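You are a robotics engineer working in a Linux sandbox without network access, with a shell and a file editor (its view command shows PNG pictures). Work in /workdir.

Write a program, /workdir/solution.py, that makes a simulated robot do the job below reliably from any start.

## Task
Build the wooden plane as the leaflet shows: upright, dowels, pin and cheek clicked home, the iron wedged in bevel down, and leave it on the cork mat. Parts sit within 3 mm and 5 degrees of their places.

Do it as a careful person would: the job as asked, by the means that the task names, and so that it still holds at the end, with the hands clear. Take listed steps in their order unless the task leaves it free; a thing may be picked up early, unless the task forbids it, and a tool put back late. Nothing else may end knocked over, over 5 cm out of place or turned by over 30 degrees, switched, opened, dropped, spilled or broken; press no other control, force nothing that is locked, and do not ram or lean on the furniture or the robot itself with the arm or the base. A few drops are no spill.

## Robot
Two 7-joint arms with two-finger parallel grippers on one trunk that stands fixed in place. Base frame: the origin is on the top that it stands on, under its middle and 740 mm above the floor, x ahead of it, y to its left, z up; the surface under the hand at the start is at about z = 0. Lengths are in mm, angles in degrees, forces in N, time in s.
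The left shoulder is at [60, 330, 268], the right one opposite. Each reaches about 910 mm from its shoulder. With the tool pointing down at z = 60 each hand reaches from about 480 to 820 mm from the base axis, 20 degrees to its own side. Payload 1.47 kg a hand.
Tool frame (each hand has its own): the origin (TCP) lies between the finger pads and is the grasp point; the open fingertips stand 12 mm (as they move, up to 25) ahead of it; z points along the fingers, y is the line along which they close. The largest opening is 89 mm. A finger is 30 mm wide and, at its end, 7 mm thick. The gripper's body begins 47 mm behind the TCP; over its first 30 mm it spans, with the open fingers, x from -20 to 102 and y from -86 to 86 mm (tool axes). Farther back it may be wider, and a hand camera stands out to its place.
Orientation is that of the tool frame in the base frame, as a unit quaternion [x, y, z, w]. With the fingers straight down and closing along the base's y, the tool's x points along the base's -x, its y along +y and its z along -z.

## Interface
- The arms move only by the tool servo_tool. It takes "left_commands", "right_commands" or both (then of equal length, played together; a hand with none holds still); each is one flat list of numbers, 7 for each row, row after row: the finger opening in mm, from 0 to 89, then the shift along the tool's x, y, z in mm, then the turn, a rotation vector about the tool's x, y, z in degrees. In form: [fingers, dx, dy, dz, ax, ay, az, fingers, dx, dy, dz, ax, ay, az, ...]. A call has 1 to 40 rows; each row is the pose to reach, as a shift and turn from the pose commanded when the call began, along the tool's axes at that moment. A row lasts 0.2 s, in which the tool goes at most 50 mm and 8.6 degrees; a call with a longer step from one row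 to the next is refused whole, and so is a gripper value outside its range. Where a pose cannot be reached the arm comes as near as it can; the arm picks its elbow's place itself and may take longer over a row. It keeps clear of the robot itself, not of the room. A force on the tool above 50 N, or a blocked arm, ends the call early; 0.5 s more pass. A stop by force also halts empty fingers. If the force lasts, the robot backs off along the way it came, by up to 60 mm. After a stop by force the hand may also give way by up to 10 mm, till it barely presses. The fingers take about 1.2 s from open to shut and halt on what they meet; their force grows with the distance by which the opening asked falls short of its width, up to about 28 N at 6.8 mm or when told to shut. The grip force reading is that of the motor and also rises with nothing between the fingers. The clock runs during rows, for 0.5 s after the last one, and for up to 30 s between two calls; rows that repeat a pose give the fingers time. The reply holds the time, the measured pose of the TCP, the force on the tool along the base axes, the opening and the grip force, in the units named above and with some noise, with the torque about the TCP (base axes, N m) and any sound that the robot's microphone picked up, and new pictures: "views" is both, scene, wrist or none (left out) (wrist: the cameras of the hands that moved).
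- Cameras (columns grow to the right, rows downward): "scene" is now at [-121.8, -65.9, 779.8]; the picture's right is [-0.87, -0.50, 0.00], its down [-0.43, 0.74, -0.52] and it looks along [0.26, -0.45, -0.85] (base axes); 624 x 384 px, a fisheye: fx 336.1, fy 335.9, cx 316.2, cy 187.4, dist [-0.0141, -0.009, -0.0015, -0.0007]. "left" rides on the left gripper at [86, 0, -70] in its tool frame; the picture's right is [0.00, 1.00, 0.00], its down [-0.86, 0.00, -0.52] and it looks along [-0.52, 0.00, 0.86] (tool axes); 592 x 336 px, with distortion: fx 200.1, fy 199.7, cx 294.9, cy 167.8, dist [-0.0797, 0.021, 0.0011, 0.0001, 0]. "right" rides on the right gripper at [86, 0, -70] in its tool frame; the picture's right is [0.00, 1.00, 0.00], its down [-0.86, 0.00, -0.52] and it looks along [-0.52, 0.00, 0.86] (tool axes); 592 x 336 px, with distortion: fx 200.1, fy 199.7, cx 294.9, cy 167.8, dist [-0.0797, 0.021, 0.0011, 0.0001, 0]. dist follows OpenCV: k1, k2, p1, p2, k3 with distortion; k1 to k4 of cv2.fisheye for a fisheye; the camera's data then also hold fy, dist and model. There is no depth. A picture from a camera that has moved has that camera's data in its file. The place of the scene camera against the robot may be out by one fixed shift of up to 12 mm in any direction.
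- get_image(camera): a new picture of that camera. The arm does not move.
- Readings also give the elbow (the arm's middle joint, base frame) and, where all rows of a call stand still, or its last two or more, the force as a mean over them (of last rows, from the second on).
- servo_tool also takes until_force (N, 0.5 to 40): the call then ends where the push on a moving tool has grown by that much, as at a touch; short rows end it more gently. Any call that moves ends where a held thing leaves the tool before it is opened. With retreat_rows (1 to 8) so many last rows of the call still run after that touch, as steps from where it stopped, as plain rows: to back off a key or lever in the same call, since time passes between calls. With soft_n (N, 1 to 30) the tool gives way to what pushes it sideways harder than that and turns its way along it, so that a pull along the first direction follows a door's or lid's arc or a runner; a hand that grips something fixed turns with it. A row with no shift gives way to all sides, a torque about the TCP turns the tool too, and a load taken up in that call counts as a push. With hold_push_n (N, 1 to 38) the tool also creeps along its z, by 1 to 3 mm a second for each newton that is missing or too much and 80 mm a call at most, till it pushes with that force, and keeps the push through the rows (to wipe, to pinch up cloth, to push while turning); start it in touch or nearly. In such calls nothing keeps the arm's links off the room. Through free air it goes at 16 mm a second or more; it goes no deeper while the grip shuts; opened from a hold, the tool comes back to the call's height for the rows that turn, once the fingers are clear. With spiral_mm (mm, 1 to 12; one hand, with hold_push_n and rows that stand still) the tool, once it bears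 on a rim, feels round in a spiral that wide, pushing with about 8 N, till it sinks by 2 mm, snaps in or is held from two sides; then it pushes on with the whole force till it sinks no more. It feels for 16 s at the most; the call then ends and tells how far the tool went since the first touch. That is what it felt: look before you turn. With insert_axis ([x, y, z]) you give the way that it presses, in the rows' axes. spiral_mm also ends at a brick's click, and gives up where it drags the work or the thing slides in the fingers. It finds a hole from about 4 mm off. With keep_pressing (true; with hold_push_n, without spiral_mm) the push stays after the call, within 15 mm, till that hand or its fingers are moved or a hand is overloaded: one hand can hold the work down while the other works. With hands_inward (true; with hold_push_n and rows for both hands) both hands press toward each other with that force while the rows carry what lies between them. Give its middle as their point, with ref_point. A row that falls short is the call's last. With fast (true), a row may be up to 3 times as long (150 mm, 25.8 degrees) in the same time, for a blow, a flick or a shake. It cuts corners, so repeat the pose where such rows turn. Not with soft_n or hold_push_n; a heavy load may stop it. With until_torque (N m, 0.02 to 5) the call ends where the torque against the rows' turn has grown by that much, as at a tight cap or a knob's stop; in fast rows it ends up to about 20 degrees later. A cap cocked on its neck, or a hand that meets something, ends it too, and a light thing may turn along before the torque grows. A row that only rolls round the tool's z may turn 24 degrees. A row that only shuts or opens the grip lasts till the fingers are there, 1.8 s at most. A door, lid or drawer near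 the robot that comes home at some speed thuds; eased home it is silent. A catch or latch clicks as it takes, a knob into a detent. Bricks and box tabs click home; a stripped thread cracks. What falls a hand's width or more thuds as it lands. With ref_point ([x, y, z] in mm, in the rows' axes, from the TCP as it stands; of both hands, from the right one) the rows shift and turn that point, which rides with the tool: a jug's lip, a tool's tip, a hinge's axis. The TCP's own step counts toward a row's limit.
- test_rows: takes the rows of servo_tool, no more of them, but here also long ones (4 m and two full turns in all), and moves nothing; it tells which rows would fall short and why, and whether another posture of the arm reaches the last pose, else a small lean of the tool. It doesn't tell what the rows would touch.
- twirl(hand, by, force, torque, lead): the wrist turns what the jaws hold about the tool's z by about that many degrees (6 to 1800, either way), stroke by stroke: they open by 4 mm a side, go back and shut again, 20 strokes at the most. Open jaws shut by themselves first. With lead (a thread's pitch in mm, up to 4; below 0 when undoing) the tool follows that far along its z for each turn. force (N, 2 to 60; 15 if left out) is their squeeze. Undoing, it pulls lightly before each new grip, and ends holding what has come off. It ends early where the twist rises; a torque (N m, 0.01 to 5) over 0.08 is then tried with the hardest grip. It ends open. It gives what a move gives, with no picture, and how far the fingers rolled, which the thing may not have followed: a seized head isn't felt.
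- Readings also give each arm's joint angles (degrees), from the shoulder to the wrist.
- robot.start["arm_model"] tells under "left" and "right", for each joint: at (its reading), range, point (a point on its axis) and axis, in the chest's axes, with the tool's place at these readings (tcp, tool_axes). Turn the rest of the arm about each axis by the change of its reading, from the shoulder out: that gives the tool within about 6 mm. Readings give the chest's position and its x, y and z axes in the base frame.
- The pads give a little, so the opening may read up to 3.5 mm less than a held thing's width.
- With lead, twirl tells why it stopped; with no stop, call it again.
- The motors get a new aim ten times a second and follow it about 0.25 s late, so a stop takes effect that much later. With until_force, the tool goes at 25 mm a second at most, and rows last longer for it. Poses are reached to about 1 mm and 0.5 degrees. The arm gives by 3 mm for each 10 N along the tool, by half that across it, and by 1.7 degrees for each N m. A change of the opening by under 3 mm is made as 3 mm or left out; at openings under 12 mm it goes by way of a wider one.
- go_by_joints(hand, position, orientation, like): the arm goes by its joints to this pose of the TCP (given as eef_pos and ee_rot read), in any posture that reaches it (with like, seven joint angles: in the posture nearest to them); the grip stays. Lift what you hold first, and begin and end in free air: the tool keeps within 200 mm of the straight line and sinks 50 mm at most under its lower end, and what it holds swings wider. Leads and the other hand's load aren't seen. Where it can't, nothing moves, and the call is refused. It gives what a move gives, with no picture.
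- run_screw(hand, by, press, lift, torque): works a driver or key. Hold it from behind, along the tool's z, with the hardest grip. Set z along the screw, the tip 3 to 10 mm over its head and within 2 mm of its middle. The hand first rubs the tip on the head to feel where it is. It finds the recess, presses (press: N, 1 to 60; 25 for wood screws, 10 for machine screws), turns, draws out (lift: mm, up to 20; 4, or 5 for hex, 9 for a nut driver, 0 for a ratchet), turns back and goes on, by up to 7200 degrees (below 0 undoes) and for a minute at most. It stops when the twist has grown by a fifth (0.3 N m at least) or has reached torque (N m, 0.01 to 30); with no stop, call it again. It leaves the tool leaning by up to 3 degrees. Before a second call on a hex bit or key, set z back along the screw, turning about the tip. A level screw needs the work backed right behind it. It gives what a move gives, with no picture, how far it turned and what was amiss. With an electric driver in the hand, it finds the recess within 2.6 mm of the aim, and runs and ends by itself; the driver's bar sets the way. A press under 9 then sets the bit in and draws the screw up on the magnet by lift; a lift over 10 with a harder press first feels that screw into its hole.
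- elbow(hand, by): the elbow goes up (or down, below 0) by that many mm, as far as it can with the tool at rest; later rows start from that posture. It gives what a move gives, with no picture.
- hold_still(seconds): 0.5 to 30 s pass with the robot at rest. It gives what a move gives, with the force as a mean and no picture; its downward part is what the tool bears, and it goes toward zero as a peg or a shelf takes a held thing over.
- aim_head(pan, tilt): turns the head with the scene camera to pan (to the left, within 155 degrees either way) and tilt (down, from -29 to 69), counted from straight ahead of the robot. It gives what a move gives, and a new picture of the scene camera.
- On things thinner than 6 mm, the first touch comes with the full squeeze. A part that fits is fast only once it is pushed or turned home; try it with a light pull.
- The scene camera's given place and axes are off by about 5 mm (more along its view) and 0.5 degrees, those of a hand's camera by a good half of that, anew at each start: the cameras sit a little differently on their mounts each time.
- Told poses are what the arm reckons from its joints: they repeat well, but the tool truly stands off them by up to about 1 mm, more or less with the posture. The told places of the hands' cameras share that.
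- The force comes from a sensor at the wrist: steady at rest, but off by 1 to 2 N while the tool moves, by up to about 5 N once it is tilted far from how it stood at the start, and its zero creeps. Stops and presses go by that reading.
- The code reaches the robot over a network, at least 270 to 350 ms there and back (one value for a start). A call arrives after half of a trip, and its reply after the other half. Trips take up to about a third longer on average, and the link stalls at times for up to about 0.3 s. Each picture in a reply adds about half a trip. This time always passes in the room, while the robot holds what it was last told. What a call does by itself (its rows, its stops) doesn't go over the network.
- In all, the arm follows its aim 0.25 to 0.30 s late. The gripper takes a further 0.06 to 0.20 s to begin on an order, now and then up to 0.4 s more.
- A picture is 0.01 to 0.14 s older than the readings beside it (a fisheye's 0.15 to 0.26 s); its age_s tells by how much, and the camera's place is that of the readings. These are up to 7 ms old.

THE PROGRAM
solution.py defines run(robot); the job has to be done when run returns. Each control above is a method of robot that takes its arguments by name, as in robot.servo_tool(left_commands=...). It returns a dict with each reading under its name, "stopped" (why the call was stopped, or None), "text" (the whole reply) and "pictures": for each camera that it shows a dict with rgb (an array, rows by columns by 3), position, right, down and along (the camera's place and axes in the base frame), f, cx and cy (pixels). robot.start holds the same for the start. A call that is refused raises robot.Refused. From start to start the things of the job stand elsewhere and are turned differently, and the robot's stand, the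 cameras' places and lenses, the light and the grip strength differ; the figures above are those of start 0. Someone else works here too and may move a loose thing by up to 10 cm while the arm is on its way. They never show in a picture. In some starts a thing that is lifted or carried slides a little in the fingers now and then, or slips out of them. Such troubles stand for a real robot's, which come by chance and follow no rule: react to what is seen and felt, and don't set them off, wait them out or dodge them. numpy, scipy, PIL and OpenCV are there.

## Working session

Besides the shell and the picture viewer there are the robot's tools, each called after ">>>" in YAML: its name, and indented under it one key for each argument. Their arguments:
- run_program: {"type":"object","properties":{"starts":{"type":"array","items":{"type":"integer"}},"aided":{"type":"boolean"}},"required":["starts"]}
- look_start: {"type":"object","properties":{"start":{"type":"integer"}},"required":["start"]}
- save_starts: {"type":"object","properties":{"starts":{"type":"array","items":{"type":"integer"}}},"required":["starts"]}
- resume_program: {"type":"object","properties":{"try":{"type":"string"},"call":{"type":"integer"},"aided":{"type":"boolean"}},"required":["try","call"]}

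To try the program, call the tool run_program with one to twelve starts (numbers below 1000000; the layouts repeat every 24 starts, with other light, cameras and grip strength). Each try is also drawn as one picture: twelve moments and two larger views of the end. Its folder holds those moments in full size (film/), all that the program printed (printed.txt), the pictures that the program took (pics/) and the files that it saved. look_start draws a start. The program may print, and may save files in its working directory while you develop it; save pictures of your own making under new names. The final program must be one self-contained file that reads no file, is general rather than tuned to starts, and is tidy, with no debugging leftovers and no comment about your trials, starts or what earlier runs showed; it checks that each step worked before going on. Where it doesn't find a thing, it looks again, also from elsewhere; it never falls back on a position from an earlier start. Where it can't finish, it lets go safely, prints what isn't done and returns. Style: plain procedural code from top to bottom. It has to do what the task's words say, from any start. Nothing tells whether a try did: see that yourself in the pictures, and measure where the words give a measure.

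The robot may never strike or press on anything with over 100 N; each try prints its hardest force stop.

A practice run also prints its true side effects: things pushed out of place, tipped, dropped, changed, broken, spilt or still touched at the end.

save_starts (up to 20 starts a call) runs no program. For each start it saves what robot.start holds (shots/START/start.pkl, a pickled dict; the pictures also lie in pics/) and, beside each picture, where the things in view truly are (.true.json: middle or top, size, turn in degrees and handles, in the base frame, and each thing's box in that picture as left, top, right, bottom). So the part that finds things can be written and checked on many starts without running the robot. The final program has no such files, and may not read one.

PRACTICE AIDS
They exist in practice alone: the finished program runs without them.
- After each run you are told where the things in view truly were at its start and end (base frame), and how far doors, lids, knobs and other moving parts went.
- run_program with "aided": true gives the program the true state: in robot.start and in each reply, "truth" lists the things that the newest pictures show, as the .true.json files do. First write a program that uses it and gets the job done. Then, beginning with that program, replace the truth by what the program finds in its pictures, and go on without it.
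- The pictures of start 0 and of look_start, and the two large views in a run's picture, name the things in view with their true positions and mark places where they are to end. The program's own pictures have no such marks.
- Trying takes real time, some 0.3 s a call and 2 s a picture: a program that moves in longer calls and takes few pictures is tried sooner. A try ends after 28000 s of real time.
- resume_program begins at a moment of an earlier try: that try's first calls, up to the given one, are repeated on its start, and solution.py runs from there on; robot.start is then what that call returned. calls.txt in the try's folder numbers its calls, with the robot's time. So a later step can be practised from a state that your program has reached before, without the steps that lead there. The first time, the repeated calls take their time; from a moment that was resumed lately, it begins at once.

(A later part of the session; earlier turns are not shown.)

```bash
cd /workdir; wc -l src/* dev/*; cat src/10_base.py
```

```text
  361 src/10_base.py
   97 src/20_cam.py
   93 src/30_holes.py
   99 src/40_outline.py
  213 src/50_find.py
  120 src/55_rod.py
  379 src/60_steps.py
    7 dev/build.sh
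   34 dev/cam.py
    2 dev/ev.sh
   88 dev/hook.py
   23 dev/inject.py
   17 dev/kin.py
   67 dev/lib0.py
   16 dev/mont.py
   40 dev/off.py
    6 dev/pm.py
   18 dev/slides.py
   14 dev/sum.py
 1694 total
"""Builds the wooden plane with the right arm and its hand camera.

Lengths are in mm, angles in degrees, forces in N; poses are 4 x 4 matrices.
A wooden part's frame has x toward the toe, y up from the sole and z across the plane,
from the cherry cheek toward the walnut one, with z = 0 on the face that the part lies on.
The frames of the iron and the wedge lie in the middle of their undersides, with x toward the thin end.
The upright body's frame lies in the middle of its sole, with x toward the toe and z up.
"""
import itertools

import cv2
import numpy as np
from scipy.optimize import least_squares, minimize
from scipy.spatial import ConvexHull
from scipy.spatial.transform import Rotation

COLUMN = np.array([60.0, -330.0])
SHOULDER = np.array([60.0, -330.0, 268.0])
WRIST = np.array([0.0, 0.0, -247.0])
CAMERA = np.array([86.0, 0.0, -70.0])
MAST = [((-50, -28, 0), (76, 28, 120)), ((-40, -25, 120), (35, 25, 400))]
WALL_Y = -730.0
LEAFLET_HALF, LEAFLET_DEPTH, LEAFLET_HEIGHT = 210.0, 96.5, 265.0
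MAT_TOP, REST_TOP, ROD = 4.0, 16.0, 55.0
HOLES = np.array([[76, 30], [54, 14], [-26, 16], [-72, 24], [6.9, 35]], float)
SLOTS = [68, 34, -34, -68, 0]
HEEL_END = [(-67, 52), (-87, 44), (-95, 24), (-95, 0)]
TOE_END = [(95, 0), (95, 30), (89, 45), (73, 52)]
WOOD = {
    "cherry": {"outline": HEEL_END + TOE_END, "thick": 9, "seat": 0, "holes": [0, 1, 2, 3, 4]},
    "heel": {"outline": HEEL_END + [(20, 0), (-32, 52)], "thick": 40, "seat": 9, "holes": [2, 3]},
    "toe": {"outline": TOE_END + [(51, 52), (28, 3), (28, 0)], "thick": 40, "seat": 9, "holes": [0, 1]},
    "walnut": {"outline": HEEL_END + TOE_END, "thick": 9, "seat": 49, "holes": [0, 1, 2, 3, 4]},
}
# ln(red / green) and ln(green / blue), counted from those of the blue table.
TINTS = {"cherry": (0.63, 0.60), "walnut": (0.48, 0.41), "heel": (0.40, 0.49), "toe": (0.40, 0.49),
         "block": (0.305, 0.465), "dowel": (0.265, 0.355), "iron": (0.18, 0.17), "leaflet": (0.18, 0.17),
         "cork": (0.46, 0.66)}

state = {}


class Setback(Exception):
    """What spoilt one try at a step."""


# ---------------------------------------------------------------- geometry

def shift(x, y, z):
    pose = np.eye(4)
    pose[:3, 3] = x, y, z
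    return pose


def turn(x=0.0, y=0.0, z=0.0):
    """The turn by this rotation vector."""
    pose = np.eye(4)
    pose[:3, :3] = cv2.Rodrigues(np.radians(np.array([x, y, z], float)))[0]
    return pose


def flat(x, y, z, yaw):
    return shift(x, y, z) @ turn(z=yaw)


def down(yaw=0.0, lean=0.0):
    """Fingers down with the camera looking toward yaw; a positive lean tips them that way."""
    return turn(z=yaw) @ turn(y=180.0 - lean)


def polar(bearing, radius, height, yaw=0.0, lean=0.0):
    """A tool pose counted from the arm's column; at yaw 0 the camera looks toward the column."""
    return flat(*COLUMN, height, bearing) @ shift(radius, 0, 0) @ down(180 + yaw, lean)


def inverse(pose):
    return np.linalg.inv(pose)


def apply(pose, points):
    return np.asarray(points, float) @ pose[:3, :3].T + pose[:3, 3]


def rotation_vector(pose):
    return Rotation.from_matrix(pose[:3, :3]).as_rotvec(degrees=True)


def yaw_of(pose):
    return float(np.degrees(np.arctan2(pose[1, 0], pose[0, 0])))


def wrap(angle):
    return (angle + 180.0) % 360.0 - 180.0


def apart(first, second):
    """The distance and the angle between two poses."""
    return (float(np.linalg.norm(first[:3, 3] - second[:3, 3])),
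            float(np.linalg.norm(rotation_vector(inverse(first) @ second))))


def raised(pose, height):
    return shift(0, 0, height) @ pose


def unit(vector):
    return np.asarray(vector, float) / np.linalg.norm(vector)


def prism(outline, low, high):
    return np.array([(x, y, z) for z in (low, high) for x, y in outline], float)


def rectangle(half_x, half_y):
    return [(-half_x, -half_y), (half_x, -half_y), (half_x, half_y), (-half_x, half_y)]


def ring(radius, count):
    angles = np.linspace(0, 2 * np.pi, count, endpoint=False)
    return radius * np.c_[np.cos(angles), np.sin(angles)]


def tip_ahead(width):
    """How far the fingertips stand ahead of the TCP at this opening."""
    return float(np.sqrt(55.0 ** 2 - (width / 2 - 9.0) ** 2) - 30.5)


# ---------------------------------------------------------------- the arm's model

def joint_chain(angles):
    """The tool's pose, and a point and the axis of each joint, at these joint angles."""
    model = state["model"]
    carried, points, axes = shift(*state["chest"]), [], []
    for point, axis, reading, angle in zip(model["point"], model["axis"], model["at"], angles):
        point, axis = np.array(point), unit(axis)
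        points.append(apply(carried, point))
        axes.append(carried[:3, :3] @ axis)
        carried = carried @ shift(*point) @ turn(*(axis * (angle - reading))) @ shift(*-point)
    tool = shift(*model["tcp"])
    tool[:3, :3] = Rotation.from_matrix(np.array(model["tool_axes"]).T).as_matrix()
    return carried @ tool, np.array(points), np.array(axes)


def solve_joints(pose, swivel):
    """Joint angles for a pose with the third joint at swivel, or None."""
    wrist = apply(pose, WRIST)[:2] - COLUMN
    angles = np.array([np.degrees(np.arctan2(wrist[1], wrist[0])), -20, 0, 145, 0, 55, 0], float)
    tool, _, axes = joint_chain(angles)
    angles[6] = rotation_vector(pose @ inverse(tool)) @ axes[6]
    for _ in range(80):
        angles[2] += np.clip(swivel - angles[2], -6, 6)
        tool, points, axes = joint_chain(angles)
        error = np.r_[pose[:3, 3] - tool[:3, 3], 200 * np.radians(rotation_vector(pose @ inverse(tool)))]
        if np.linalg.norm(error) < 0.2 and abs(angles[2] - swivel) < 1e-6:
            return np.r_[wrap(angles[:3]), angles[3], wrap(angles[4:])]
        jacobian = np.vstack([np.cross(axes, tool[:3, 3] - points).T, 200 * axes.T])
        jacobian[:, 2] = 0
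        step = np.degrees(jacobian.T @ np.linalg.solve(jacobian @ jacobian.T + 25 * np.eye(6), error))
        angles += step * min(1.0, 15 / (np.abs(step).max() + 1e-9))
    return None


def posture_for(poses):
    """The strain of the posture that stays farthest off the joints' ends at these poses, and its first angles."""
    low = np.array([-165, -70, -165, 20, -120, 12, -155])
    high = np.array([165, 70, 165, 174, 120, 150, 155])
    best, least = None, np.inf
    for swivel in (0, 35, -35, 70, -70):
        strain, solutions = 0.04 * abs(swivel), []
        for pose in poses:
            angles = solve_joints(pose, swivel) if strain < least else None
            if angles is None:
                strain = np.inf
                break
            over = np.maximum(low - angles, 0) + np.maximum(angles - high, 0)
            strain += over @ [1, 0.2, 1, 1, 0.2, 0.2, 0.5] + 0.003 * abs(angles[6]) + 5 * max(angles[3] - 180, 0)
            solutions.append(angles)
        if strain < least:
            best, least = solutions[0], strain
    return least, best


def hand_corners(opening):
    """Points in the tool's frame that span the fingers, the camera and the wrist."""
    finger, knuckle = opening / 2 + 8, opening / 2 + 42
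    corners = [(x, y, z) for x in (-18, 18) for y, z in ((finger, tip_ahead(opening)), (knuckle, -47), (knuckle, -77))]
    corners += [(x, 33, z) for x in (-33, 33) for z in (-150, -295)]
    corners += [(102, 25, -47), (105, 25, -100), (47, 0, -295), (-47, 0, -295)]
    return np.array([(x, side * y, z) for x, y, z in corners for side in (-1, 1)])


def room_at(points):
    """How far each of the points stays from the wall, the column, the mast and the leaflet."""
    room = np.minimum(points[:, 1] - WALL_Y, np.linalg.norm(points[:, :2] - COLUMN, axis=1) - 45)
    for low, high in MAST:
        room = np.minimum(room, np.maximum(np.subtract(low, points), np.subtract(points, high)).max(1))
    if "leaflet" in state["at"]:
        x, y, z = apply(inverse(state["at"]["leaflet"]), points).T
        room = np.minimum(room, np.max([z * LEAFLET_DEPTH / LEAFLET_HEIGHT - y, np.abs(x) - LEAFLET_HALF,
                                        z - LEAFLET_HEIGHT], axis=0))
    return room


def awkwardness(pose, opening):
    """How near a tool pose brings the arm to its joints' ends, to its own column and to the room."""
    off_column = np.linalg.norm(apply(pose, hand_corners(89))[:, :2] - COLUMN, axis=1).min()
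    return (posture_for([pose])[0] + 2 * max(10 - room_at(apply(pose, hand_corners(opening))).min(), 0)
            + 2 * max(72 - off_column, 0))


def grip_costs(grips, places, opening):
    """For each grip, a tool pose in a part's frame, how awkward it is with the part at these places."""
    return np.array([0.3 * rank + sum(awkwardness(place @ grip, opening) for place in places)
                     for rank, grip in enumerate(grips)])


def between(start, end, step=30.0, step_turn=6.0):
    """Evenly spaced poses on the straight way from start to end."""
    distance, angle = apart(start, end)
    count = int(max(1, np.ceil(distance / step), np.ceil(angle / step_turn)))
    change = inverse(start) @ end
    return [start @ shift(*(change[:3, 3] * k / count)) @ turn(*(rotation_vector(change) * k / count))
            for k in range(1, count + 1)]


def curve(start, end, lift, outward, level):
    """Poses on a curve round the arm's column; its middle is lifted, bowed outward and levelled as told."""
    ends = []
    for pose in (start, end):
        x, y = pose[:2, 3] - COLUMN
        bearing, yaw = np.degrees(np.arctan2(y, x)), np.degrees(np.arctan2(-pose[0, 1], pose[1, 1]))
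        tilt = rotation_vector(inverse(down(yaw)) @ pose)
        ends.append(np.array([bearing, np.hypot(x, y), pose[2, 3], wrap(yaw - bearing - 180), *tilt]))
    poses = []
    for along in np.linspace(0, 1, 25):
        bearing, radius, height, yaw, *tilt = ends[0] + (ends[1] - ends[0]) * along
        bow = min(1.0, 1.3 * np.sin(np.pi * along))
        poses.append(polar(bearing, radius + outward * bow, height + lift * bow, yaw)
                     @ turn(*(np.array(tilt) * (1 - level * bow))))
    return poses


def way(start, end):
    """Rows from one hover to another that keep the hand and its load clear, and the arm from folding up."""
    corners = np.vstack([hand_corners(state["opening"])] + ([state["held"]["corners"]] if state["held"] else []))

    def trouble(bows):
        cost = 0.1 * bows[0] + 0.1 * abs(bows[1]) + 5 * bows[2]
        for pose in curve(start, end, *bows):
            points = apply(pose, corners)
            cost += 3 * max(15 - room_at(points).min(), 0) + max(state["clear height"] - points[:, 2].min(), 0)
            cost += max(230 - np.linalg.norm(apply(pose, WRIST) - SHOULDER), 0)
        return cost

    poses = [start]
    for pose in curve(start, end, *min(itertools.product((0, 40, 90), (0, -30, 30), (0, 1)), key=trouble)):
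        distance, angle = apart(poses[-1], pose)
        if distance > 15 or angle > 3:
            poses += between(poses[-1], pose, 40, 8)
    return poses[1:] + between(poses[-1], end)


# ---------------------------------------------------------------- moving

def measured(reply, hand="right"):
    pose = shift(*reply[hand + "_eef_pos"])
    pose[:3, :3] = Rotation.from_quat(reply[hand + "_ee_rot"]).as_matrix()
    return pose


def take_in(reply):
    state["tool"] = state["aim"] = measured(reply)
    state["width"], state["force"] = reply["right_width"], np.array(reply["right_wrist_force"])
    state["heard"] += str(reply.get("heard") or "")
    return reply


def rows_for(poses, start, opening):
    rows = []
    for pose in poses:
        change = inverse(start) @ pose
        rows += [opening, *change[:3, 3], *rotation_vector(change)]
    return [float(value) for value in rows]


def follow(poses, rest=1, **options):
    """Plays the poses as rows, repeats the last one rest times, and tells why it stopped early, if it did."""
    poses = list(poses) + [poses[-1]] * rest
    while True:
        start, part, poses = state["aim"], poses[:40], poses[40:]
        rows = rows_for(part, start, state["opening"])
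        stopped = take_in(state["robot"].servo_tool(right_commands=rows, **options))["stopped"] or ""
        if "row's line" in stopped:
            line = [pose for a, b in zip([start] + part, part) for pose in between(a, b, 0.25)]
            state["aim"] = min(line, key=lambda pose: np.linalg.norm(pose[:3, 3] - state["tool"][:3, 3]))
        elif not stopped:
            state["aim"] = part[-1]
        if state["held"] and ("left the tool" in stopped or state["width"] < state["held"]["width"] - 4):
            state["let go"], state["held"] = state["tool"], None
            log("   DROPPED", state["tool"][:3, 3])
            raise Setback("the part slipped out of the fingers")
        if stopped or not poses:
            return stopped


def glide(poses):
    """Follows poses through free air and tells whether the last one was reached."""
    for _ in range(2):
        stopped = follow(poses)
        distance, angle = apart(poses[-1], state["tool"])
        if not stopped and distance < 2 and angle < 2:
            return True
        state["aim"] = state["tool"]
        if stopped or distance > 15:
            break
        poses = between(state["aim"], poses[-1])
    return False


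def move(pose, step=30.0):
    if not glide(between(state["aim"], pose, step)):
        raise Setback("the hand was kept from a pose")


def feel(pose, force, step=3.0):
    """Goes straight toward a pose and tells whether the push grew by force on the way."""
    return bool(follow(between(state["aim"], pose, step, step), rest=2, until_force=force))


def set_fingers(opening):
    state["opening"] = opening
    follow([state["aim"]], rest=2)


def reach_of(*poses):
    """Whether the arm reaches the poses "now", only "in another posture", or "not at all"."""
    text = state["robot"].test_rows(right_commands=rows_for(poses, state["aim"], state["opening"]))["text"]
    return "now" if "fall short" not in text else "not at all" if "no clear posture" in text else "in another posture"


def take_posture(pose, *later):
    """Goes by the joints to a pose, in a posture that suits the later poses too; tells whether it got there."""
    like = posture_for([pose, *later])[1]
    if like is not None:
        try:
            take_in(state["robot"].go_by_joints(
                hand="right", position=[float(v) for v in pose[:3, 3]],
                orientation=[float(v) for v in Rotation.from_matrix(pose[:3, :3]).as_quat()],
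                like=[float(v) for v in like]))
        except state["robot"].Refused:
            pass
    return apart(pose, state["tool"])[0] < 60 and glide(between(state["aim"], pose))


def travel(pose, *later):
    """Goes from one hover to another; tells whether it got there with the later poses in reach."""
    if glide(way(state["aim"], pose)):
        reach = reach_of(*later) if later else "now"
        if reach != "in another posture":
            return reach == "now"
    return take_posture(pose, *later) and (not later or reach_of(*later) == "now")
```

```bash
cd /workdir; cat src/60_steps.py
```

```text
# ---------------------------------------------------------------- handling parts

UP = np.array([0.0, 0.0, 1.0])
PECKS = [(x, y, 0.0) for x, y in [(0, 0), *ring(1.4, 6), *ring(2.7, 12)]]


def pinch(x, y, height, yaw, lean, width):
    """The grip whose fingertips stand at x, y of a part's frame, with their lower corners at height."""
    tips = shift(x, y, height + 15 * abs(np.sin(np.radians(lean))))
    return tips @ down(yaw, lean) @ shift(0, 0, -tip_ahead(width))


def edge_grips(places, height):
    """Grips across a wooden part's sole and top, each given as (x, yaw, lean)."""
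    return [pinch(x, 26, height, yaw, lean, 52) for x, yaw, lean in places]


def grasp(pose, grip, width, corners, play=16):
    """Comes down on a part and shuts the fingers on it; gives the grip as it came out."""
    state["opening"] = width + play
    move(raised(pose @ grip, 55))
    if feel(pose @ grip, 8) and state["tool"][2, 3] > (pose @ grip)[2, 3] + 3:
        raise Setback("the fingers met something on their way down")
    set_fingers(max(width - 12, 0))
    if abs(state["width"] - width) > 2.5:
        raise Setback("the fingers did not close on the part")
    x, _, z = (inverse(pose @ grip) @ state["tool"])[:3, 3]
    grip = grip @ shift(x, 0, z)
    state["held"] = {"grip": grip, "width": width, "corners": apply(inverse(grip), corners), "source": state["aim"]}
    return grip


def release(hover):
    """Takes the push off the tool, opens the fingers and draws back to a hover."""
    state["let go"], state["held"] = state["tool"], None
    follow([state["tool"]], rest=2)
    set_fingers(min(state["width"] + 16, 89))
    move(shift(*(hover[:3, 3] - state["aim"][:3, 3]) * 0.4) @ state["aim"], 8)
    move(hover)


def feed(seat, back, mouth, offsets):
    """Feeds the held part toward its seat, from back, till it is past the mouth; gives the seat that took it."""
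    if feel(shift(*back * (mouth + 5)) @ seat, 5):
        raise Setback("the part has slid in the fingers")
    for offset in offsets:
        place = shift(*offset) @ seat
        move(shift(*back * (mouth + 5)) @ place, 4)
        for force, least in ((5, 0.9), (10, 2.5)):
            touched = feel(shift(*back * (mouth - 4.5)) @ place, force, 1)
            depth = mouth - (state["tool"][:3, 3] - place[:3, 3]) @ back
            log("   feed", np.array(offset), "depth %.1f" % depth)
            if not touched or depth > 2.5:
                return place
            if depth < -2.5:
                raise Setback("the part has slid in the fingers")
            if depth < least:
                break
    move(shift(*back * (mouth + 5)) @ seat, 4)
    raise Setback("the part did not find its way in")


def clear_hand():
    """Lays a held part down where it was taken, and raises the open hand."""
    if state["held"]:
        source, lowest = state["held"]["source"], apply(state["aim"], state["held"]["corners"])[:, 2].min()
        move(raised(state["aim"], max(state["clear height"] - lowest, 5)), 10)
        travel(raised(source, 85))
        move(raised(source, 30))
        feel(raised(source, -4), 5)
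    release(raised(state["tool"], np.clip(150 - state["tool"][2, 3], 10, 100)))


def prod(point, direction, tool, force, depth):
    """Pushes with the shut fingertips on a point, along a direction; tool gives their orientation."""
    def at(ahead):
        return shift(*(point + direction * ahead - tool[:3, 3])) @ tool @ shift(0, 0, -tip_ahead(0))

    state["opening"] = 0
    travel(raised(at(-25), 30), at(0))
    move(at(-12), 10)
    feel(at(depth), force, 1)
    move(at(-25), 10)
    move(raised(at(-25), 50))


# ---------------------------------------------------------------- the leaflet's steps

def bring(name, grips, width, target, corners):
    """Carries a thing low over the mat to the target, where the arm can work on it."""
    for _ in range(4):
        pose, grip = locate(name, grips, target, 70 if name == "upright" else 100)
        distance, angle = apart(pose, target)
        if distance < 5 and angle < 3:
            return
        grip = grasp(pose, grip, width, corners)
        move(raised(pose @ grip, 8), 4)
        move(raised(target @ grip, 6), 10)
        feel(raised(target @ grip, -3), 5, 1)
        release(raised(target @ grip, 80))
        state["at"][name] = target
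    raise Setback("it does not stay where it is set down")


def lay_body(name="body", slack=20):
    """Lays the cherry cheek, with all that is on it, where the arm can work on all of it."""
    site = state["at"]["mat"] @ flat(68, 0, MAT_TOP, -90)
    distance, angle = apart(state["at"][name], site)
    if name == "cherry" or distance > slack or angle > 10:
        places = [(side * x, yaw + side * skew, lean) for x, skew in ((50, 0), (60, 0), (60, 12))
                  for lean in (-15, -25, -35, -45) for side, yaw in ((1, 0), (-1, 180))]
        bring(name, edge_grips(places, 1.5), 52, site, wood_solid("cherry")[1])
    state["at"]["body"] = state["at"][name]


def rod_grips(rod, radius, tops):
    """Free tool poses on a fallen rod: those that let it be stood up at once if there are any, else all others."""
    def grips(alongs, yaws, leans, width):
        tools = [flat(*apply(rod, [0, 0, ROD / 2 + along]), yaw_of(rod @ turn(y=-90)) + yaw)
                 @ pinch(ahead, 0, -radius - 1, 0, lean, width)
                 for (lean, ahead), along, yaw in itertools.product(leans, alongs, yaws)]
        return free_of(tops, tools, width + 12)

    lies = rod[2, 2] < 0.2
    standing = [(20, 0), (13, 0)]
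    tools = grips((16, 9), [180], standing, 2 * radius) + (grips((-16, -9), [0], standing, 2 * radius) if lies else [])
    others = [(0, 0), (0, 10), (0, -10), (20, 11), (-20, -11), (35, 11), (-35, -11)]
    return ([tool for tool in tools if awkwardness(tool, 24) < 25]
            or grips((0, 15, -15), (0, 180), others, 2 * radius) + (grips([0], (90, -90), others, ROD) if lies else []))


def stand_rod(number):
    """Finds a rod that has left the fingers, stands it on the cherry cheek if it has fallen, and gives its place."""
    corners = rod_solid(number)[1]
    radius, body, tops = corners[:, 0].max(), state["at"]["body"], tops_of_things()
    stands = [body @ flat(x, 38, 9, yaw) for x in (-48, 34) for yaw in range(0, 360, 20)]
    beds = [body @ flat(14, y, 9 + radius, yaw) @ turn(y=90) @ shift(0, 0, -ROD / 2) for y in (34, 42) for yaw in (0, 180)]
    for _ in range(4):
        rod = find_rod(number)
        if rod[2, 2] > 0.95:
            return shift(*apply(rod, [0, 0, ROD / 2])[:2], 6)
        tool = hover_over(np.eye(4), rod_grips(rod, radius, tops), None, 85)
        if tool is None:
            raise Setback("there is no room for the fingers at the fallen rod")
        if rod[2, 2] < 0.2 and tool[:3, 0] @ rod[:3, 2] < 0:
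            rod = rod @ shift(0, 0, ROD) @ turn(x=180)
        width = ROD if abs(tool[:3, 1] @ rod[:3, 2]) > 0.7 else 2 * radius
        grip = grasp(rod, inverse(rod) @ tool, width, corners, 12)
        move(raised(tool, 85), 10)
        for places in (stands, beds):
            tool = hover_over(np.eye(4), free_of(tops, [place @ grip for place in places], width + 16), None, 70)
            if tool is not None:
                break
        else:
            raise Setback("there is no room to set the fallen rod down")
        move(raised(tool, 10), 10)
        feel(raised(tool, -6), 3, 1)
        release(raised(tool @ shift(0, 0, -30), 65))
    raise Setback("the fallen rod does not stay on its end")


def end_miss(picture, end):
    """How far the held rod's chamfered end is seen off this point along the fingers' width, as a level shift."""
    toward, misses = unit((picture["told"][:3, 3] - end) * [1, 1, 0]), np.arange(-9, 9, 0.2)
    tints = sample(picture["tint"], project(picture, end + (2.7 + misses[:, None]) * toward))
    rod, beyond = np.median(tints[:20], 0), np.median(tints[-20:], 0)
    miss = misses[np.cumsum((tints - (rod + beyond) / 2) @ (rod - beyond)).argmax()]
    return toward * miss * (np.linalg.norm(rod - beyond) > 0.15)


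def fit_rod(number):
    """Takes a dowel or the pin from its slot in the block and clicks it into its hole in the cherry cheek."""
    lay_body()
    name, corners = rod_solid(number)
    width, in_cheek = np.ptp(corners[:, 0]), shift(*HOLES[number], 3)
    hold = shift(0, 0, ROD) @ down(0, -15 if number < 2 else 15)
    if number in state["in block"]:
        block, grip = locate("block", [flat(SLOTS[number], 0, 8, yaw) @ hold for yaw in (0, 180)], height=75)
        tool = block @ grip
    else:
        locate("body", [in_cheek @ hold], height=75)
        place = stand_rod(number)
        tools = [place @ turn(z=yaw) @ hold for yaw in range(0, 360, 30)]
        tool = hover_over(np.eye(4), free_of(tops_of_things(), tools, width + 16), None, 75)
        if tool is None:
            raise Setback("the rod stands out of the hand's reach")
    grip = grasp(tool @ inverse(hold), hold, width, corners)
    state["in block"].discard(number)
    move(raised(tool, 78), 10)
    body, _ = locate("body", [in_cheek @ grip], height=75)
    beside = body @ shift(0, 10, 6) @ in_cheek @ grip
    move(raised(beside, 16), 15)
    if not feel(raised(beside, -10), 3, 2):
        raise Setback("the rod's end did not meet the cheek")
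    log("   probe %.1f" % (state["tool"][2, 3] - beside[2, 3]))
    length = state["tool"][2, 3] - beside[2, 3]
    move(raised(state["aim"], 5), 5)
    miss = end_miss(look(), raised(state["tool"] @ inverse(grip), -length)[:3, 3])
    log("   end miss", miss); watch()
    seat = shift(*(length * UP - miss)) @ body @ in_cheek @ grip
    move(raised(seat, 11), 5)
    state["heard"] = ""
    seat = feed(seat, UP, 6, PECKS)
    for force in (24, 32):
        if "snap" not in state["heard"]:
            feel(raised(seat, -force * 0.42), force - max(state["force"][2], 0), 1)
    if "snap" not in state["heard"]:
        raise Setback("no click was heard")
    state["built"].append((name, apply(in_cheek, corners)))
    release(raised(seat, 75))


def fit_wood(name, places):
    """Slides a block or the walnut cheek down over the rods; the cheek is pressed till it clicks."""
    lay_body()
    part = WOOD[name]
    grips = edge_grips(places, 1.5 if name == "walnut" else 20)
    mouth = 58 - part["seat"]
    _, grip = locate(name, grips, raised(state["at"]["body"], part["seat"]))
    body, _ = locate("body", [raised(grip, part["seat"])])
    source, grip = locate(name, grips, raised(body, part["seat"]))
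    grip = grasp(source, grip, 52, wood_solid(name)[1])
    move(raised(source @ grip, 80), 15)
    seat = raised(body, part["seat"]) @ grip
    if not travel(raised(seat, mouth + 18), seat):
        raise Setback("the arm did not get over the body")
    look(); watch()
    state["heard"] = ""
    seat = feed(seat, UP, mouth, PECKS)
    held, state["held"] = state["held"], None
    if name == "walnut":
        feel(raised(seat, -14), 30, 1)
    else:
        feel(raised(seat, -4), 8)
    log("   seat %.1f" % (state["tool"][2, 3] - seat[2, 3]))
    if "snap" not in state["heard"] and state["tool"][2, 3] - seat[2, 3] > mouth - 3 and state["width"] > 48:
        state["held"] = held
        raise Setback("it did not come down on its seat")
    release(raised(seat, 100))
    in_view, alike = share(look(), name, apply(body, inner_points(part["outline"], part["seat"] + part["thick"])))
    log("   CHECK", name, "%.2f %.2f" % (in_view, alike)); watch()
    if alike < 0.5:
        raise Setback("it is not seen on the body")
    state["built"].append(wood_solid(name, part["seat"]))


def press_walnut():
    """Presses on the walnut cheek if it has not clicked yet."""
    for x in (0, -45, 55):
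        if "snap" not in state["heard"]:
            body = state["at"]["body"]
            prod(apply(body, [x, 22, 58]), -UP, body @ down(180, 0), 35, 16)
    if "snap" not in state["heard"]:
        raise Setback("no click was heard")


def roll_over():
    """Rolls the body over the edge of its sole with the shut fingertips, which stroke up its top as they push."""
    def pushing(angle, gap):
        _, y, z = apply(turn(x=angle), [0, 52, 49])
        return pinch(3, y + gap, z - 8, 180, -25, 0)

    locate("body", [pushing(0, -26)], height=85)
    lay_body(slack=12)
    body, _ = locate("body", [pushing(0, -26)], height=85)
    set_fingers(0)
    move(raised(body @ pushing(0, 18), 35))
    if feel(body @ pushing(0, 18), 6):
        raise Setback("the fingers met something on their way down")
    follow([body @ pushing(angle, np.interp(angle, (0, 30), (16, 8))) for angle in np.linspace(0, 55, 19)], until_force=10)
    move(raised(state["aim"], 60))
    set_fingers(89)
    upright = spot(look(), "upright", body @ shift(0, -33, 0))
    if upright is None:
        raise Setback("the body did not roll onto its sole")
    state["at"]["upright"] = upright


def set_upright():
    grips = [shift(x, 0, 42) @ down(180, -35) for x in (-20, -35, -50, -65)]
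    bring("upright", grips, 58, state["at"]["mat"] @ flat(86, 0, MAT_TOP, -90), prism(rectangle(95, 29), 0, 52))


def drive_home(name, bed, grip):
    """Pushes the held iron down to the mat, or the held wedge in till it is tight or has reached its place."""
    if name == "iron":
        feel(bed @ shift(0, 0, -0.5) @ grip, 5, 1)
        return
    for depth in np.arange((inverse(bed) @ state["aim"] @ inverse(grip))[0, 3] + 1.25, 16, 1.25):
        follow([bed @ shift(depth, 0, -0.2 - 0.2 * depth) @ grip])
        sunk = (bed @ grip)[2, 3] - state["tool"][2, 3]
        log("   drive %.1f sunk %.1f F %.1f" % (depth, sunk, np.linalg.norm(state["force"])))
        if sunk > 1.5 or np.linalg.norm(state["force"]) > 26:
            return


def fit_blade(name):
    """Slides the iron down the bed to the sole, or drives the wedge in between the iron and the pin."""
    if name == "iron":
        in_body, mouth, near = BED @ shift(-58, 0, 0), 71.5, -18
        grips = [pinch(-45, 0, -3.5, 180, -15, 38), pinch(-53, 0, -3, 0, 0, 38), pinch(-53, 0, -5, 0, -15, 38)]
    else:
        in_body, mouth, near = BED @ shift(-55.7, 0, 4), 56.3, -4
        grips = [pinch(-30, 0, 1, yaw, lean, 38) for yaw, lean in ((180, -15), (0, 0), (0, -15), (0, 10))]
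    body, _ = locate("upright", [shift(-20, 0, 42) @ down(180, -35)], height=90)
    source, grip = locate(name, grips, body @ in_body, 80)
    if name == "iron" and source[2, 3] < REST_TOP - 1:
        grip = raised(grip, 4)
    grip = grasp(source, grip, 38, BLADES[name])
    move(raised(source @ grip, 10), 4)
    move(raised(source @ grip, 105), 15)
    bed = body @ in_body
    back, across = -bed[:3, 0], bed[:3, 1]
    seat = bed @ shift(0, 0, 1.8) @ grip
    if not travel(raised(shift(*back * (mouth + 8)) @ seat, 45), seat):
        raise Setback("the arm did not get over the body")
    move(shift(*back * (mouth + 8)) @ seat, 10)
    look(); watch()
    place = feed(seat, back, mouth - 3, [across * side for side in (0, 1.2, -1.2, 2.4, -2.4)])
    bed = shift(*(place[:3, 3] - seat[:3, 3])) @ bed
    state["held"], state["clear height"] = None, 102.0
    feel(bed @ shift(near, 0, 1.2) @ grip, 8, 2)
    thick_end, thin_end = (BLADES[name][side * BLADES[name][:, 0] > 0] for side in (-1, 1))
    butt = np.vstack([thick_end, 0.65 * thick_end + 0.35 * thin_end])
    for _ in range(3):
        drive_home(name, bed, grip)
        release(raised(state["tool"] @ shift(0, 0, -30), 40))
        seen, fitting = fit_outline(look(), [(name, butt)], bed)
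        log("   CHECK", name, (inverse(bed) @ seen)[:3, 3], "%.2f" % fitting); watch()
        if fitting < 0.4:
            raise Setback("it is not seen in the body")
        if (inverse(bed) @ seen)[0, 3] > -4:
            return
        grip = grasp(seen, grip, 38, BLADES[name])
        state["held"] = None
    raise Setback("it does not go home")


def begin(robot):
    """Notes the start and brings both hands up and clear of the leaflet."""
    state.update({"robot": robot, "model": robot.start["arm_model"]["right"], "opening": 89.0, "heard": "",
                  "chest": np.array(robot.start["chest position"], float), "mount": np.zeros(6), "at": {},
                  "held": None, "clear height": 72.0, "in block": set(range(5)), "built": [wood_solid("cherry")]})
    take_in(robot.start)
    left = measured(robot.start, "left")
    over = shift(left[0, 3] - 40, left[1, 3], 380) @ down()
    poses = between(left, over, 40) + between(over, shift(330, 220, 420) @ down(), 40)
    take_in(robot.servo_tool(left_commands=rows_for(poses, left, 89.0)))
    x, y, z = state["tool"][:3, 3]
    move(shift(min(x, 370), y, max(z, 360 if x > 300 else 300)) @ down())


def look_around():
    find_surroundings()
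    calibrate()
    find_surroundings()
    survey((80, 45, -45, -85))


STEPS = [
    ("look around", look_around),
    ("lay out the cherry cheek", lay_body, "cherry"),
    ("click in the first dowel", fit_rod, 0),
    ("click in the second dowel", fit_rod, 1),
    ("click in the third dowel", fit_rod, 2),
    ("click in the fourth dowel", fit_rod, 3),
    ("click in the pin", fit_rod, 4),
    ("fit the heel block", fit_wood, "heel", [(-50, yaw, lean) for yaw in (0, 180) for lean in (10, -10, 25, -25)]),
    ("fit the toe block", fit_wood, "toe", [(62, yaw, lean) for yaw in (0, 180) for lean in (10, -10, 25, -25)]),
    ("put on the walnut cheek", fit_wood, "walnut",
     [(-10, 180, -15), (-30, 180, -15), (-30, 180, -5), (0, 180, 0), (15, 180, 15), (30, 180, 10), (10, 180, 25)]),
    ("click the walnut cheek home", press_walnut),
    ("roll the body upright", roll_over),
    ("set the body square on the mat", set_upright),
    ("put in the iron", fit_blade, "iron"),
    ("drive in the wedge", fit_blade, "wedge"),
]
```

```bash
cd /workdir; cat src/20_cam.py src/30_holes.py src/40_outline.py
```

```text
# ---------------------------------------------------------------- the hand camera

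def look():
    """A new picture of the hand camera, taken at rest."""
    told = state["robot"].get_image(camera="right")["pictures"]["right"]
    pose = shift(*told["position"])
    pose[:3, :3] = np.array([told["right"], told["down"], told["along"]], float).T
    return develop({"rgb": np.asarray(told["rgb"], np.float32), "told": pose, "tool": state["tool"],
                    "lens": np.array([told["f"], told["fy"], told["cx"], told["cy"]], float),
                    "dist": np.array(told["dist"], float), "width": state["width"]})


def develop(picture):
    """Adds the tint of each pixel, and a mask of the pixels that the hand itself does not cover."""
    logs = np.log(cv2.GaussianBlur(picture["rgb"], (0, 0), 0.7) + 4)
    tint = np.dstack([logs[..., 0] - logs[..., 1], logs[..., 1] - logs[..., 2]])
    if "blue" not in state:
        bluest = np.median(tint[tint.sum(-1) < np.percentile(tint.sum(-1), 15)], 0)
        state["blue"] = np.median(tint[np.linalg.norm(tint - bluest, axis=-1) < 0.1], 0)
    picture["tint"] = tint - state["blue"]
    picture["clear"] = np.pad(np.ones(np.array(tint.shape[:2]) - 4, np.float32), 2)
    picture["clear"][int(project(picture, apply(picture["tool"], [38, 0, -52]))[1]) - 2:] = 0
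    half, tip = picture["width"] / 2, tip_ahead(picture["width"])
    profiles = [[(half - 1, tip + 1), (half + 8, tip + 1), (half - 1, tip - 45), (half + 16, tip - 45)],
                [(half - 1, tip - 40), (half + 22, tip - 36), (min(half, 20) - 1, -52), (half + 36, -52)]]
    for profile, side in itertools.product(profiles, (-1, 1)):
        picture = masked(picture, apply(picture["tool"], [(x, side * y, z) for x in (-17, 18) for y, z in profile]))
    return picture


def masked(picture, corners):
    """The picture with a convex solid taken out of its clear pixels."""
    hull = cv2.convexHull(project(picture, corners).astype(np.int32))
    clear = cv2.fillConvexPoly(picture["clear"].copy(), hull, 0)
    return {**picture, "clear": cv2.polylines(clear, [hull], True, 0, 4)}


def camera_pose(picture, mount=None):
    mount = state["mount"] if mount is None else mount
    return picture["told"] @ shift(*mount[:3]) @ turn(*mount[3:])


def project(picture, points, mount=None):
    """The pixels of points in the base frame; those outside the lens' field land far off."""
    local = apply(inverse(camera_pose(picture, mount)), points)
    depth = np.maximum(local[..., 2], 1e-3)
    x, y = np.clip(local[..., 0] / depth, -3, 3), np.clip(local[..., 1] / depth, -3, 3)
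    k1, k2, p1, p2, k3 = picture["dist"]
    r2 = x * x + y * y
    radial = 1 + k1 * r2 + k2 * r2 ** 2 + k3 * r2 ** 3
    fx, fy, cx, cy = picture["lens"]
    return np.stack([fx * (x * radial + 2 * p1 * x * y + p2 * (r2 + 2 * x * x)) + cx,
                     fy * (y * radial + p1 * (r2 + 2 * y * y) + 2 * p2 * x * y) + cy], -1)


def sample(image, pixels):
    """The image's values at pixels of any shape; 0 outside of it."""
    pixels = np.asarray(pixels, np.float32)
    grid = pixels.reshape(-1, pixels.shape[-2], 2)
    values = cv2.remap(image, grid[..., 0], grid[..., 1], cv2.INTER_LINEAR)
    return values.reshape(pixels.shape[:-1] + image.shape[2:])


def plane_grid(pose, half_x, half_y, step):
    """Points of a regular grid in the x-y plane of a pose, with y along the rows."""
    x, y = np.meshgrid(np.arange(-half_x, half_x + 1e-6, step), np.arange(-half_y, half_y + 1e-6, step))
    return apply(pose, np.stack([x, y, np.zeros_like(x)], -1))


def likeness(picture, name):
    """For each pixel, from 0 to 1, how much its tint is that of the named thing."""
    if name == "wedge":
        return np.clip((picture["tint"][..., 0] - 0.85) / 0.15, 0, 1).astype(np.float32)
    if name == "pin":
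        return np.clip((picture["tint"] @ [-1, 1] - 0.28) / 0.12, 0, 1).astype(np.float32)
    if name in ("body", "upright"):
        return np.max([likeness(picture, part) for part in ("cherry", "heel", "walnut")], axis=0)
    tint = np.array(TINTS[name], np.float32)
    spread = 0.05 + 0.09 * np.linalg.norm(tint)
    return np.exp(-(np.linalg.norm(picture["tint"] - tint, axis=-1) / spread) ** 4 / 2).astype(np.float32)


def share(picture, name, points):
    """How much of the points is in view, and how much of that has the named thing's tint."""
    pixels = project(picture, points)
    clear = sample(picture["clear"], pixels)
    return float(clear.mean()), float((sample(likeness(picture, name), pixels) * clear).sum() / (clear.sum() + 1e-6))


def inner_points(outline, height, inset=3.0):
    """Points spread over the inside of an outline."""
    outline = np.array(outline, np.float32)
    (x0, y0), (x1, y1) = outline.min(0), outline.max(0)
    return np.array([(x, y, height) for x in np.arange(x0, x1, 3.0) for y in np.arange(y0, y1, 3.0)
                     if cv2.pointPolygonTest(outline, (float(x), float(y)), True) >= inset])


# ---------------------------------------------------------------- parts with holes

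def hole_centre(picture, pose, radius):
    """The middle of a dark hole near the origin of pose, in that pose's x-y plane, or None."""
    red = np.ascontiguousarray(picture["rgb"][..., 0])
    pixel = np.linalg.norm(pose[:3, 3] - picture["told"][:3, 3]) / picture["lens"][0]
    rim = radius + 1.2 + 1.2 * pixel
    local = plane_grid(np.eye(4), rim + 2, rim + 2, 0.4)
    distance = np.linalg.norm(local, axis=-1)
    for _ in range(6):
        patch = sample(red, project(picture, apply(pose, local)))
        ring = patch[(distance > rim) & (distance < rim + 2)]
        light, dark = np.median(ring), np.percentile(patch[distance < radius], 15)
        if dark > 0.6 * light - 2:
            return None
        weight = np.clip((0.75 * light + 0.25 * dark - patch) / (0.5 * (light - dark)), 0, 1) * (distance < rim)
        miss = (local * weight[..., None]).sum((0, 1)) / weight.sum()
        pose = pose @ shift(*miss)
    seen = np.sqrt(weight.sum() * 0.16 / np.pi)
    if abs(seen - radius) > 0.9 + 0.3 * pixel or np.percentile(ring, 4) < 0.55 * light or np.linalg.norm(miss) > 0.2:
        return None
    return pose[:3, 3]


def holes_at(picture, height, near, reach):
    """All holes in wood that the picture shows at this height, within reach of near."""
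    grid = plane_grid(shift(near[0], near[1], height), reach, reach, 1.0)
    view = sample(picture["rgb"], project(picture, grid))
    red = cv2.GaussianBlur(view[..., 0], (0, 0), 1.0)
    distance = np.hypot(*np.mgrid[-9:10, -9:10])
    ring = cv2.erode(red, ((distance > 7.4) & (distance < 8.6)).astype(np.uint8))
    darkness = (cv2.GaussianBlur(red, (0, 0), 1.5) + 2) / (ring + 1e-3)
    warm = cv2.blur(view[..., 0], (17, 17)) > 1.15 * cv2.blur(view[..., 2], (17, 17))
    lowest = (darkness == cv2.erode(darkness, np.ones((9, 9), np.uint8))) & (darkness < 0.75) & warm
    holes = []
    for point in grid[lowest]:
        centre = hole_centre(picture, shift(*point), 4.5)
        if centre is not None and all(np.linalg.norm(centre - other) > 4 for other in holes):
            holes.append(centre)
    return np.array(holes).reshape(-1, 3)


def align(model, seen, height):
    """The flat pose that best lays the model's points on the seen ones."""
    model, seen = model[:, 0] + 1j * model[:, 1], seen[:, 0] + 1j * seen[:, 1]
    spin = np.vdot(model - model.mean(), seen - seen.mean())
    origin = seen.mean() - model.mean() * spin / abs(spin)
    return flat(origin.real, origin.imag, height, np.degrees(np.angle(spin)))


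def hole_patterns(holes, pattern, slack):
    """Flat poses that lay the pattern on the holes, each with its (pattern index, hole) pairs."""
    found = {}
    for (i, j), (a, b) in itertools.product(itertools.combinations(range(len(pattern)), 2),
                                            itertools.permutations(range(len(holes)), 2)):
        if abs(np.linalg.norm(pattern[i] - pattern[j]) - np.linalg.norm(holes[a] - holes[b])) > 2 * slack:
            continue
        pose = align(pattern[[i, j]], holes[[a, b]], 0)
        gaps = np.linalg.norm(apply(pose, np.c_[pattern, np.zeros(len(pattern))])[:, None, :2] - holes[:, :2], axis=-1)
        pairs = tuple((k, int(gaps[k].argmin())) for k in range(len(pattern)) if gaps[k].min() < 1.5 * slack)
        if len(pairs) >= 2:
            found[pairs] = align(pattern[[k for k, _ in pairs]], holes[[h for _, h in pairs]], 0)
    return [(pose, [(k, holes[h]) for k, h in pairs]) for pairs, pose in found.items()]


def find_wood(picture, name, near, reach, foot, slack=1.2):
    """A wooden part lying at height foot: its pose and the holes seen of it, or None."""
    part = WOOD[name]
    holes = holes_at(picture, foot + part["thick"], near, reach)
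    face = inner_points(part["outline"], part["thick"])
    best, best_score = None, 0.0
    for pose, pairs in hole_patterns(holes, HOLES[part["holes"]], slack):
        if len(pairs) >= min(3, len(part["holes"])):
            in_view, alike = share(picture, name, apply(raised(pose, foot), face))
            score = alike + 0.05 * len(pairs)
            if in_view > 0.5 and alike > (0.3 if len(pairs) > 3 else 0.6) and score > best_score:
                best, best_score = (raised(pose, foot), pairs), score
    return best


def fit_mount(sightings, pose):
    """Fits the camera's mount to the cherry cheek's holes as (picture, hole, pixel); gives the miss in pixels."""
    def misses(values):
        part = flat(values[6], values[7], pose[2, 3], values[8])
        gaps = [project(picture, apply(part, [*HOLES[hole], 9]), values[:6]) - pixel
                for picture, hole, pixel in sightings]
        return np.r_[np.concatenate(gaps), 0.2 * values[:6] / [4, 4, 4, 0.4, 0.4, 0.4]]

    fit = least_squares(misses, np.r_[state["mount"], pose[:2, 3], yaw_of(pose)], loss="soft_l1", f_scale=0.4)
    state["mount"] = fit.x[:6]
    return float(np.sqrt(np.mean(fit.fun[:-6] ** 2)))


# ---------------------------------------------------------------- things by their outlines

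def silhouette(picture, corners, pose):
    """Points along the outline that a convex solid shows, and their outward directions in the picture."""
    local = apply(inverse(camera_pose(picture)) @ pose, corners)
    rays = local[:, :2] / np.maximum(local[:, 2:], 1.0)
    hull = corners[cv2.convexHull(rays.astype(np.float32), returnPoints=False)[:, 0]]
    points, ahead = [], []
    for start, end in zip(hull, np.roll(hull, -1, 0)):
        count = int(np.ceil(np.linalg.norm(end - start) / 2.5))
        points += [start + (end - start) * (k + 0.5) / count for k in range(count)]
        ahead += [unit(end - start)] * count
    points = np.array(points)
    along = project(picture, apply(pose, points + ahead)) - project(picture, apply(pose, points))
    along /= np.linalg.norm(along, axis=1, keepdims=True) + 1e-9
    return points, np.c_[along[:, 1], -along[:, 0]]


def hidden(points, eye, corners):
    """Which of the points a convex solid hides from the eye."""
    planes = ConvexHull(corners).equations
    slope = (points - eye) @ planes[:, :3].T + 1e-9
    crossing = -(planes[:, :3] @ eye + planes[:, 3] + 0.3) / slope
    return np.where(slope < 0, crossing, 0).max(1) < np.where(slope > 0, crossing, 1).min(1).clip(max=1)


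def edges_near(picture, alike, pixels, normals, reach):
    """Where along each normal the thing's tint ends, in pixels, whether it clearly does, and whether it is in view."""
    steps = np.arange(-reach - 4, reach + 4.1, 0.5)
    lines = pixels[:, None] + steps[:, None] * normals[:, None]
    tint, colour = sample(alike, lines), sample(picture["rgb"], lines)
    places = np.arange(8, len(steps) - 8)
    fall = tint[:, places[:, None] - [3, 4, 5, 6]].mean(2) - tint[:, places[:, None] + [3, 4, 5, 6]].mean(2)
    best = places[(fall - 0.01 * np.abs(steps[places])).argmax(1)]
    rows, window = np.arange(len(pixels))[:, None], best[:, None] + np.arange(-4, 5)
    slope = np.square(colour[rows, window + 1] - colour[rows, window - 1]).sum(2) ** 2 + 1e-6
    clear = sample(picture["clear"], lines)[rows, window].min(1) > 0.9
    return (slope * steps[window]).sum(1) / slope.sum(1), clear & (fall.max(1) > 0.5), clear


def slid(values):
    return flat(values[0], values[1], 0, values[2])


def fit_outline(picture, solids, pose, moved=slid, count=3):
    """Moves a pose till its solids, as (name, corners), lie on what is seen; also gives the share that fits."""
    alike = {name: likeness(picture, name) for name, _ in solids}
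    for reach in (7, 4, 2, 2):
        found, in_view, eye = [], 0, apply(inverse(pose), picture["told"][:3, 3])
        for name, corners in solids:
            points, normals = silhouette(picture, corners, pose)
            shown = ~np.any([hidden(points, eye, other) for _, other in solids], axis=0)
            pixels = project(picture, apply(pose, points))
            offsets, good, clear = edges_near(picture, alike[name], pixels, normals, reach)
            found.append(np.c_[points, normals, (pixels * normals).sum(1) + offsets][good & shown])
            in_view += np.sum(clear & shown)
        found = np.vstack(found)
        if len(found) < 10:
            return pose, 0.0

        def misses(values):
            pixels = project(picture, apply(pose @ moved(values), found[:, :3]))
            return np.r_[(pixels * found[:, 3:5]).sum(1) - found[:, 5], 0.05 * values]

        fit = least_squares(misses, np.zeros(count), loss="cauchy", f_scale=reach / 4)
        pose = pose @ moved(fit.x)
    return pose, float(np.sum(np.abs(fit.fun[:-count]) < 1) / in_view)


def middle_of(outline):
    return np.r_[(np.min(outline, 0) + np.max(outline, 0)) / 2, 0.0]


def places_for(picture, name, outline, height, near, reach, count=2):
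    """The flat poses, at height 0, in which an outline at that height best covers its tint, as (score, pose)."""
    step, middle = 3.0, middle_of(outline)
    outline = np.c_[outline, np.zeros(len(outline))] - middle
    size = int(np.linalg.norm(outline, axis=1).max() / step) + 4
    grid = plane_grid(shift(near[0], near[1], height), reach + size * step, reach + size * step, step)
    pixels = project(picture, grid)
    view = sample(picture["clear"], pixels) * (2 * sample(likeness(picture, name), pixels) - 1)
    yaws, scores = np.arange(-180, 180, 4.0), []
    for yaw in yaws:
        inside = np.zeros((2 * size + 1, 2 * size + 1), np.uint8)
        corners = apply(turn(z=yaw), outline)[:, :2] / step + size
        cv2.fillConvexPoly(inside, np.round(corners * 16).astype(np.int32), 1, shift=4)
        rim = cv2.dilate(inside, np.ones((7, 7), np.uint8)) - inside
        scores.append(cv2.matchTemplate(view, (inside / inside.sum() - 0.5 * rim / rim.sum()).astype(np.float32),
                                        cv2.TM_CCORR))
    scores, places = np.array(scores), []
    for _ in range(count):
        k, row, column = np.unravel_index(scores.argmax(), scores.shape)
        if scores[k, row, column] > 0.3:
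            places.append((float(scores[k, row, column]),
                           flat(*grid[row + size, column + size, :2], 0, yaws[k]) @ shift(*-middle)))
        scores[np.abs(wrap(yaws - yaws[k])) < 25, max(row - 8, 0):row + 9, max(column - 8, 0):column + 9] = -1
    return places
```

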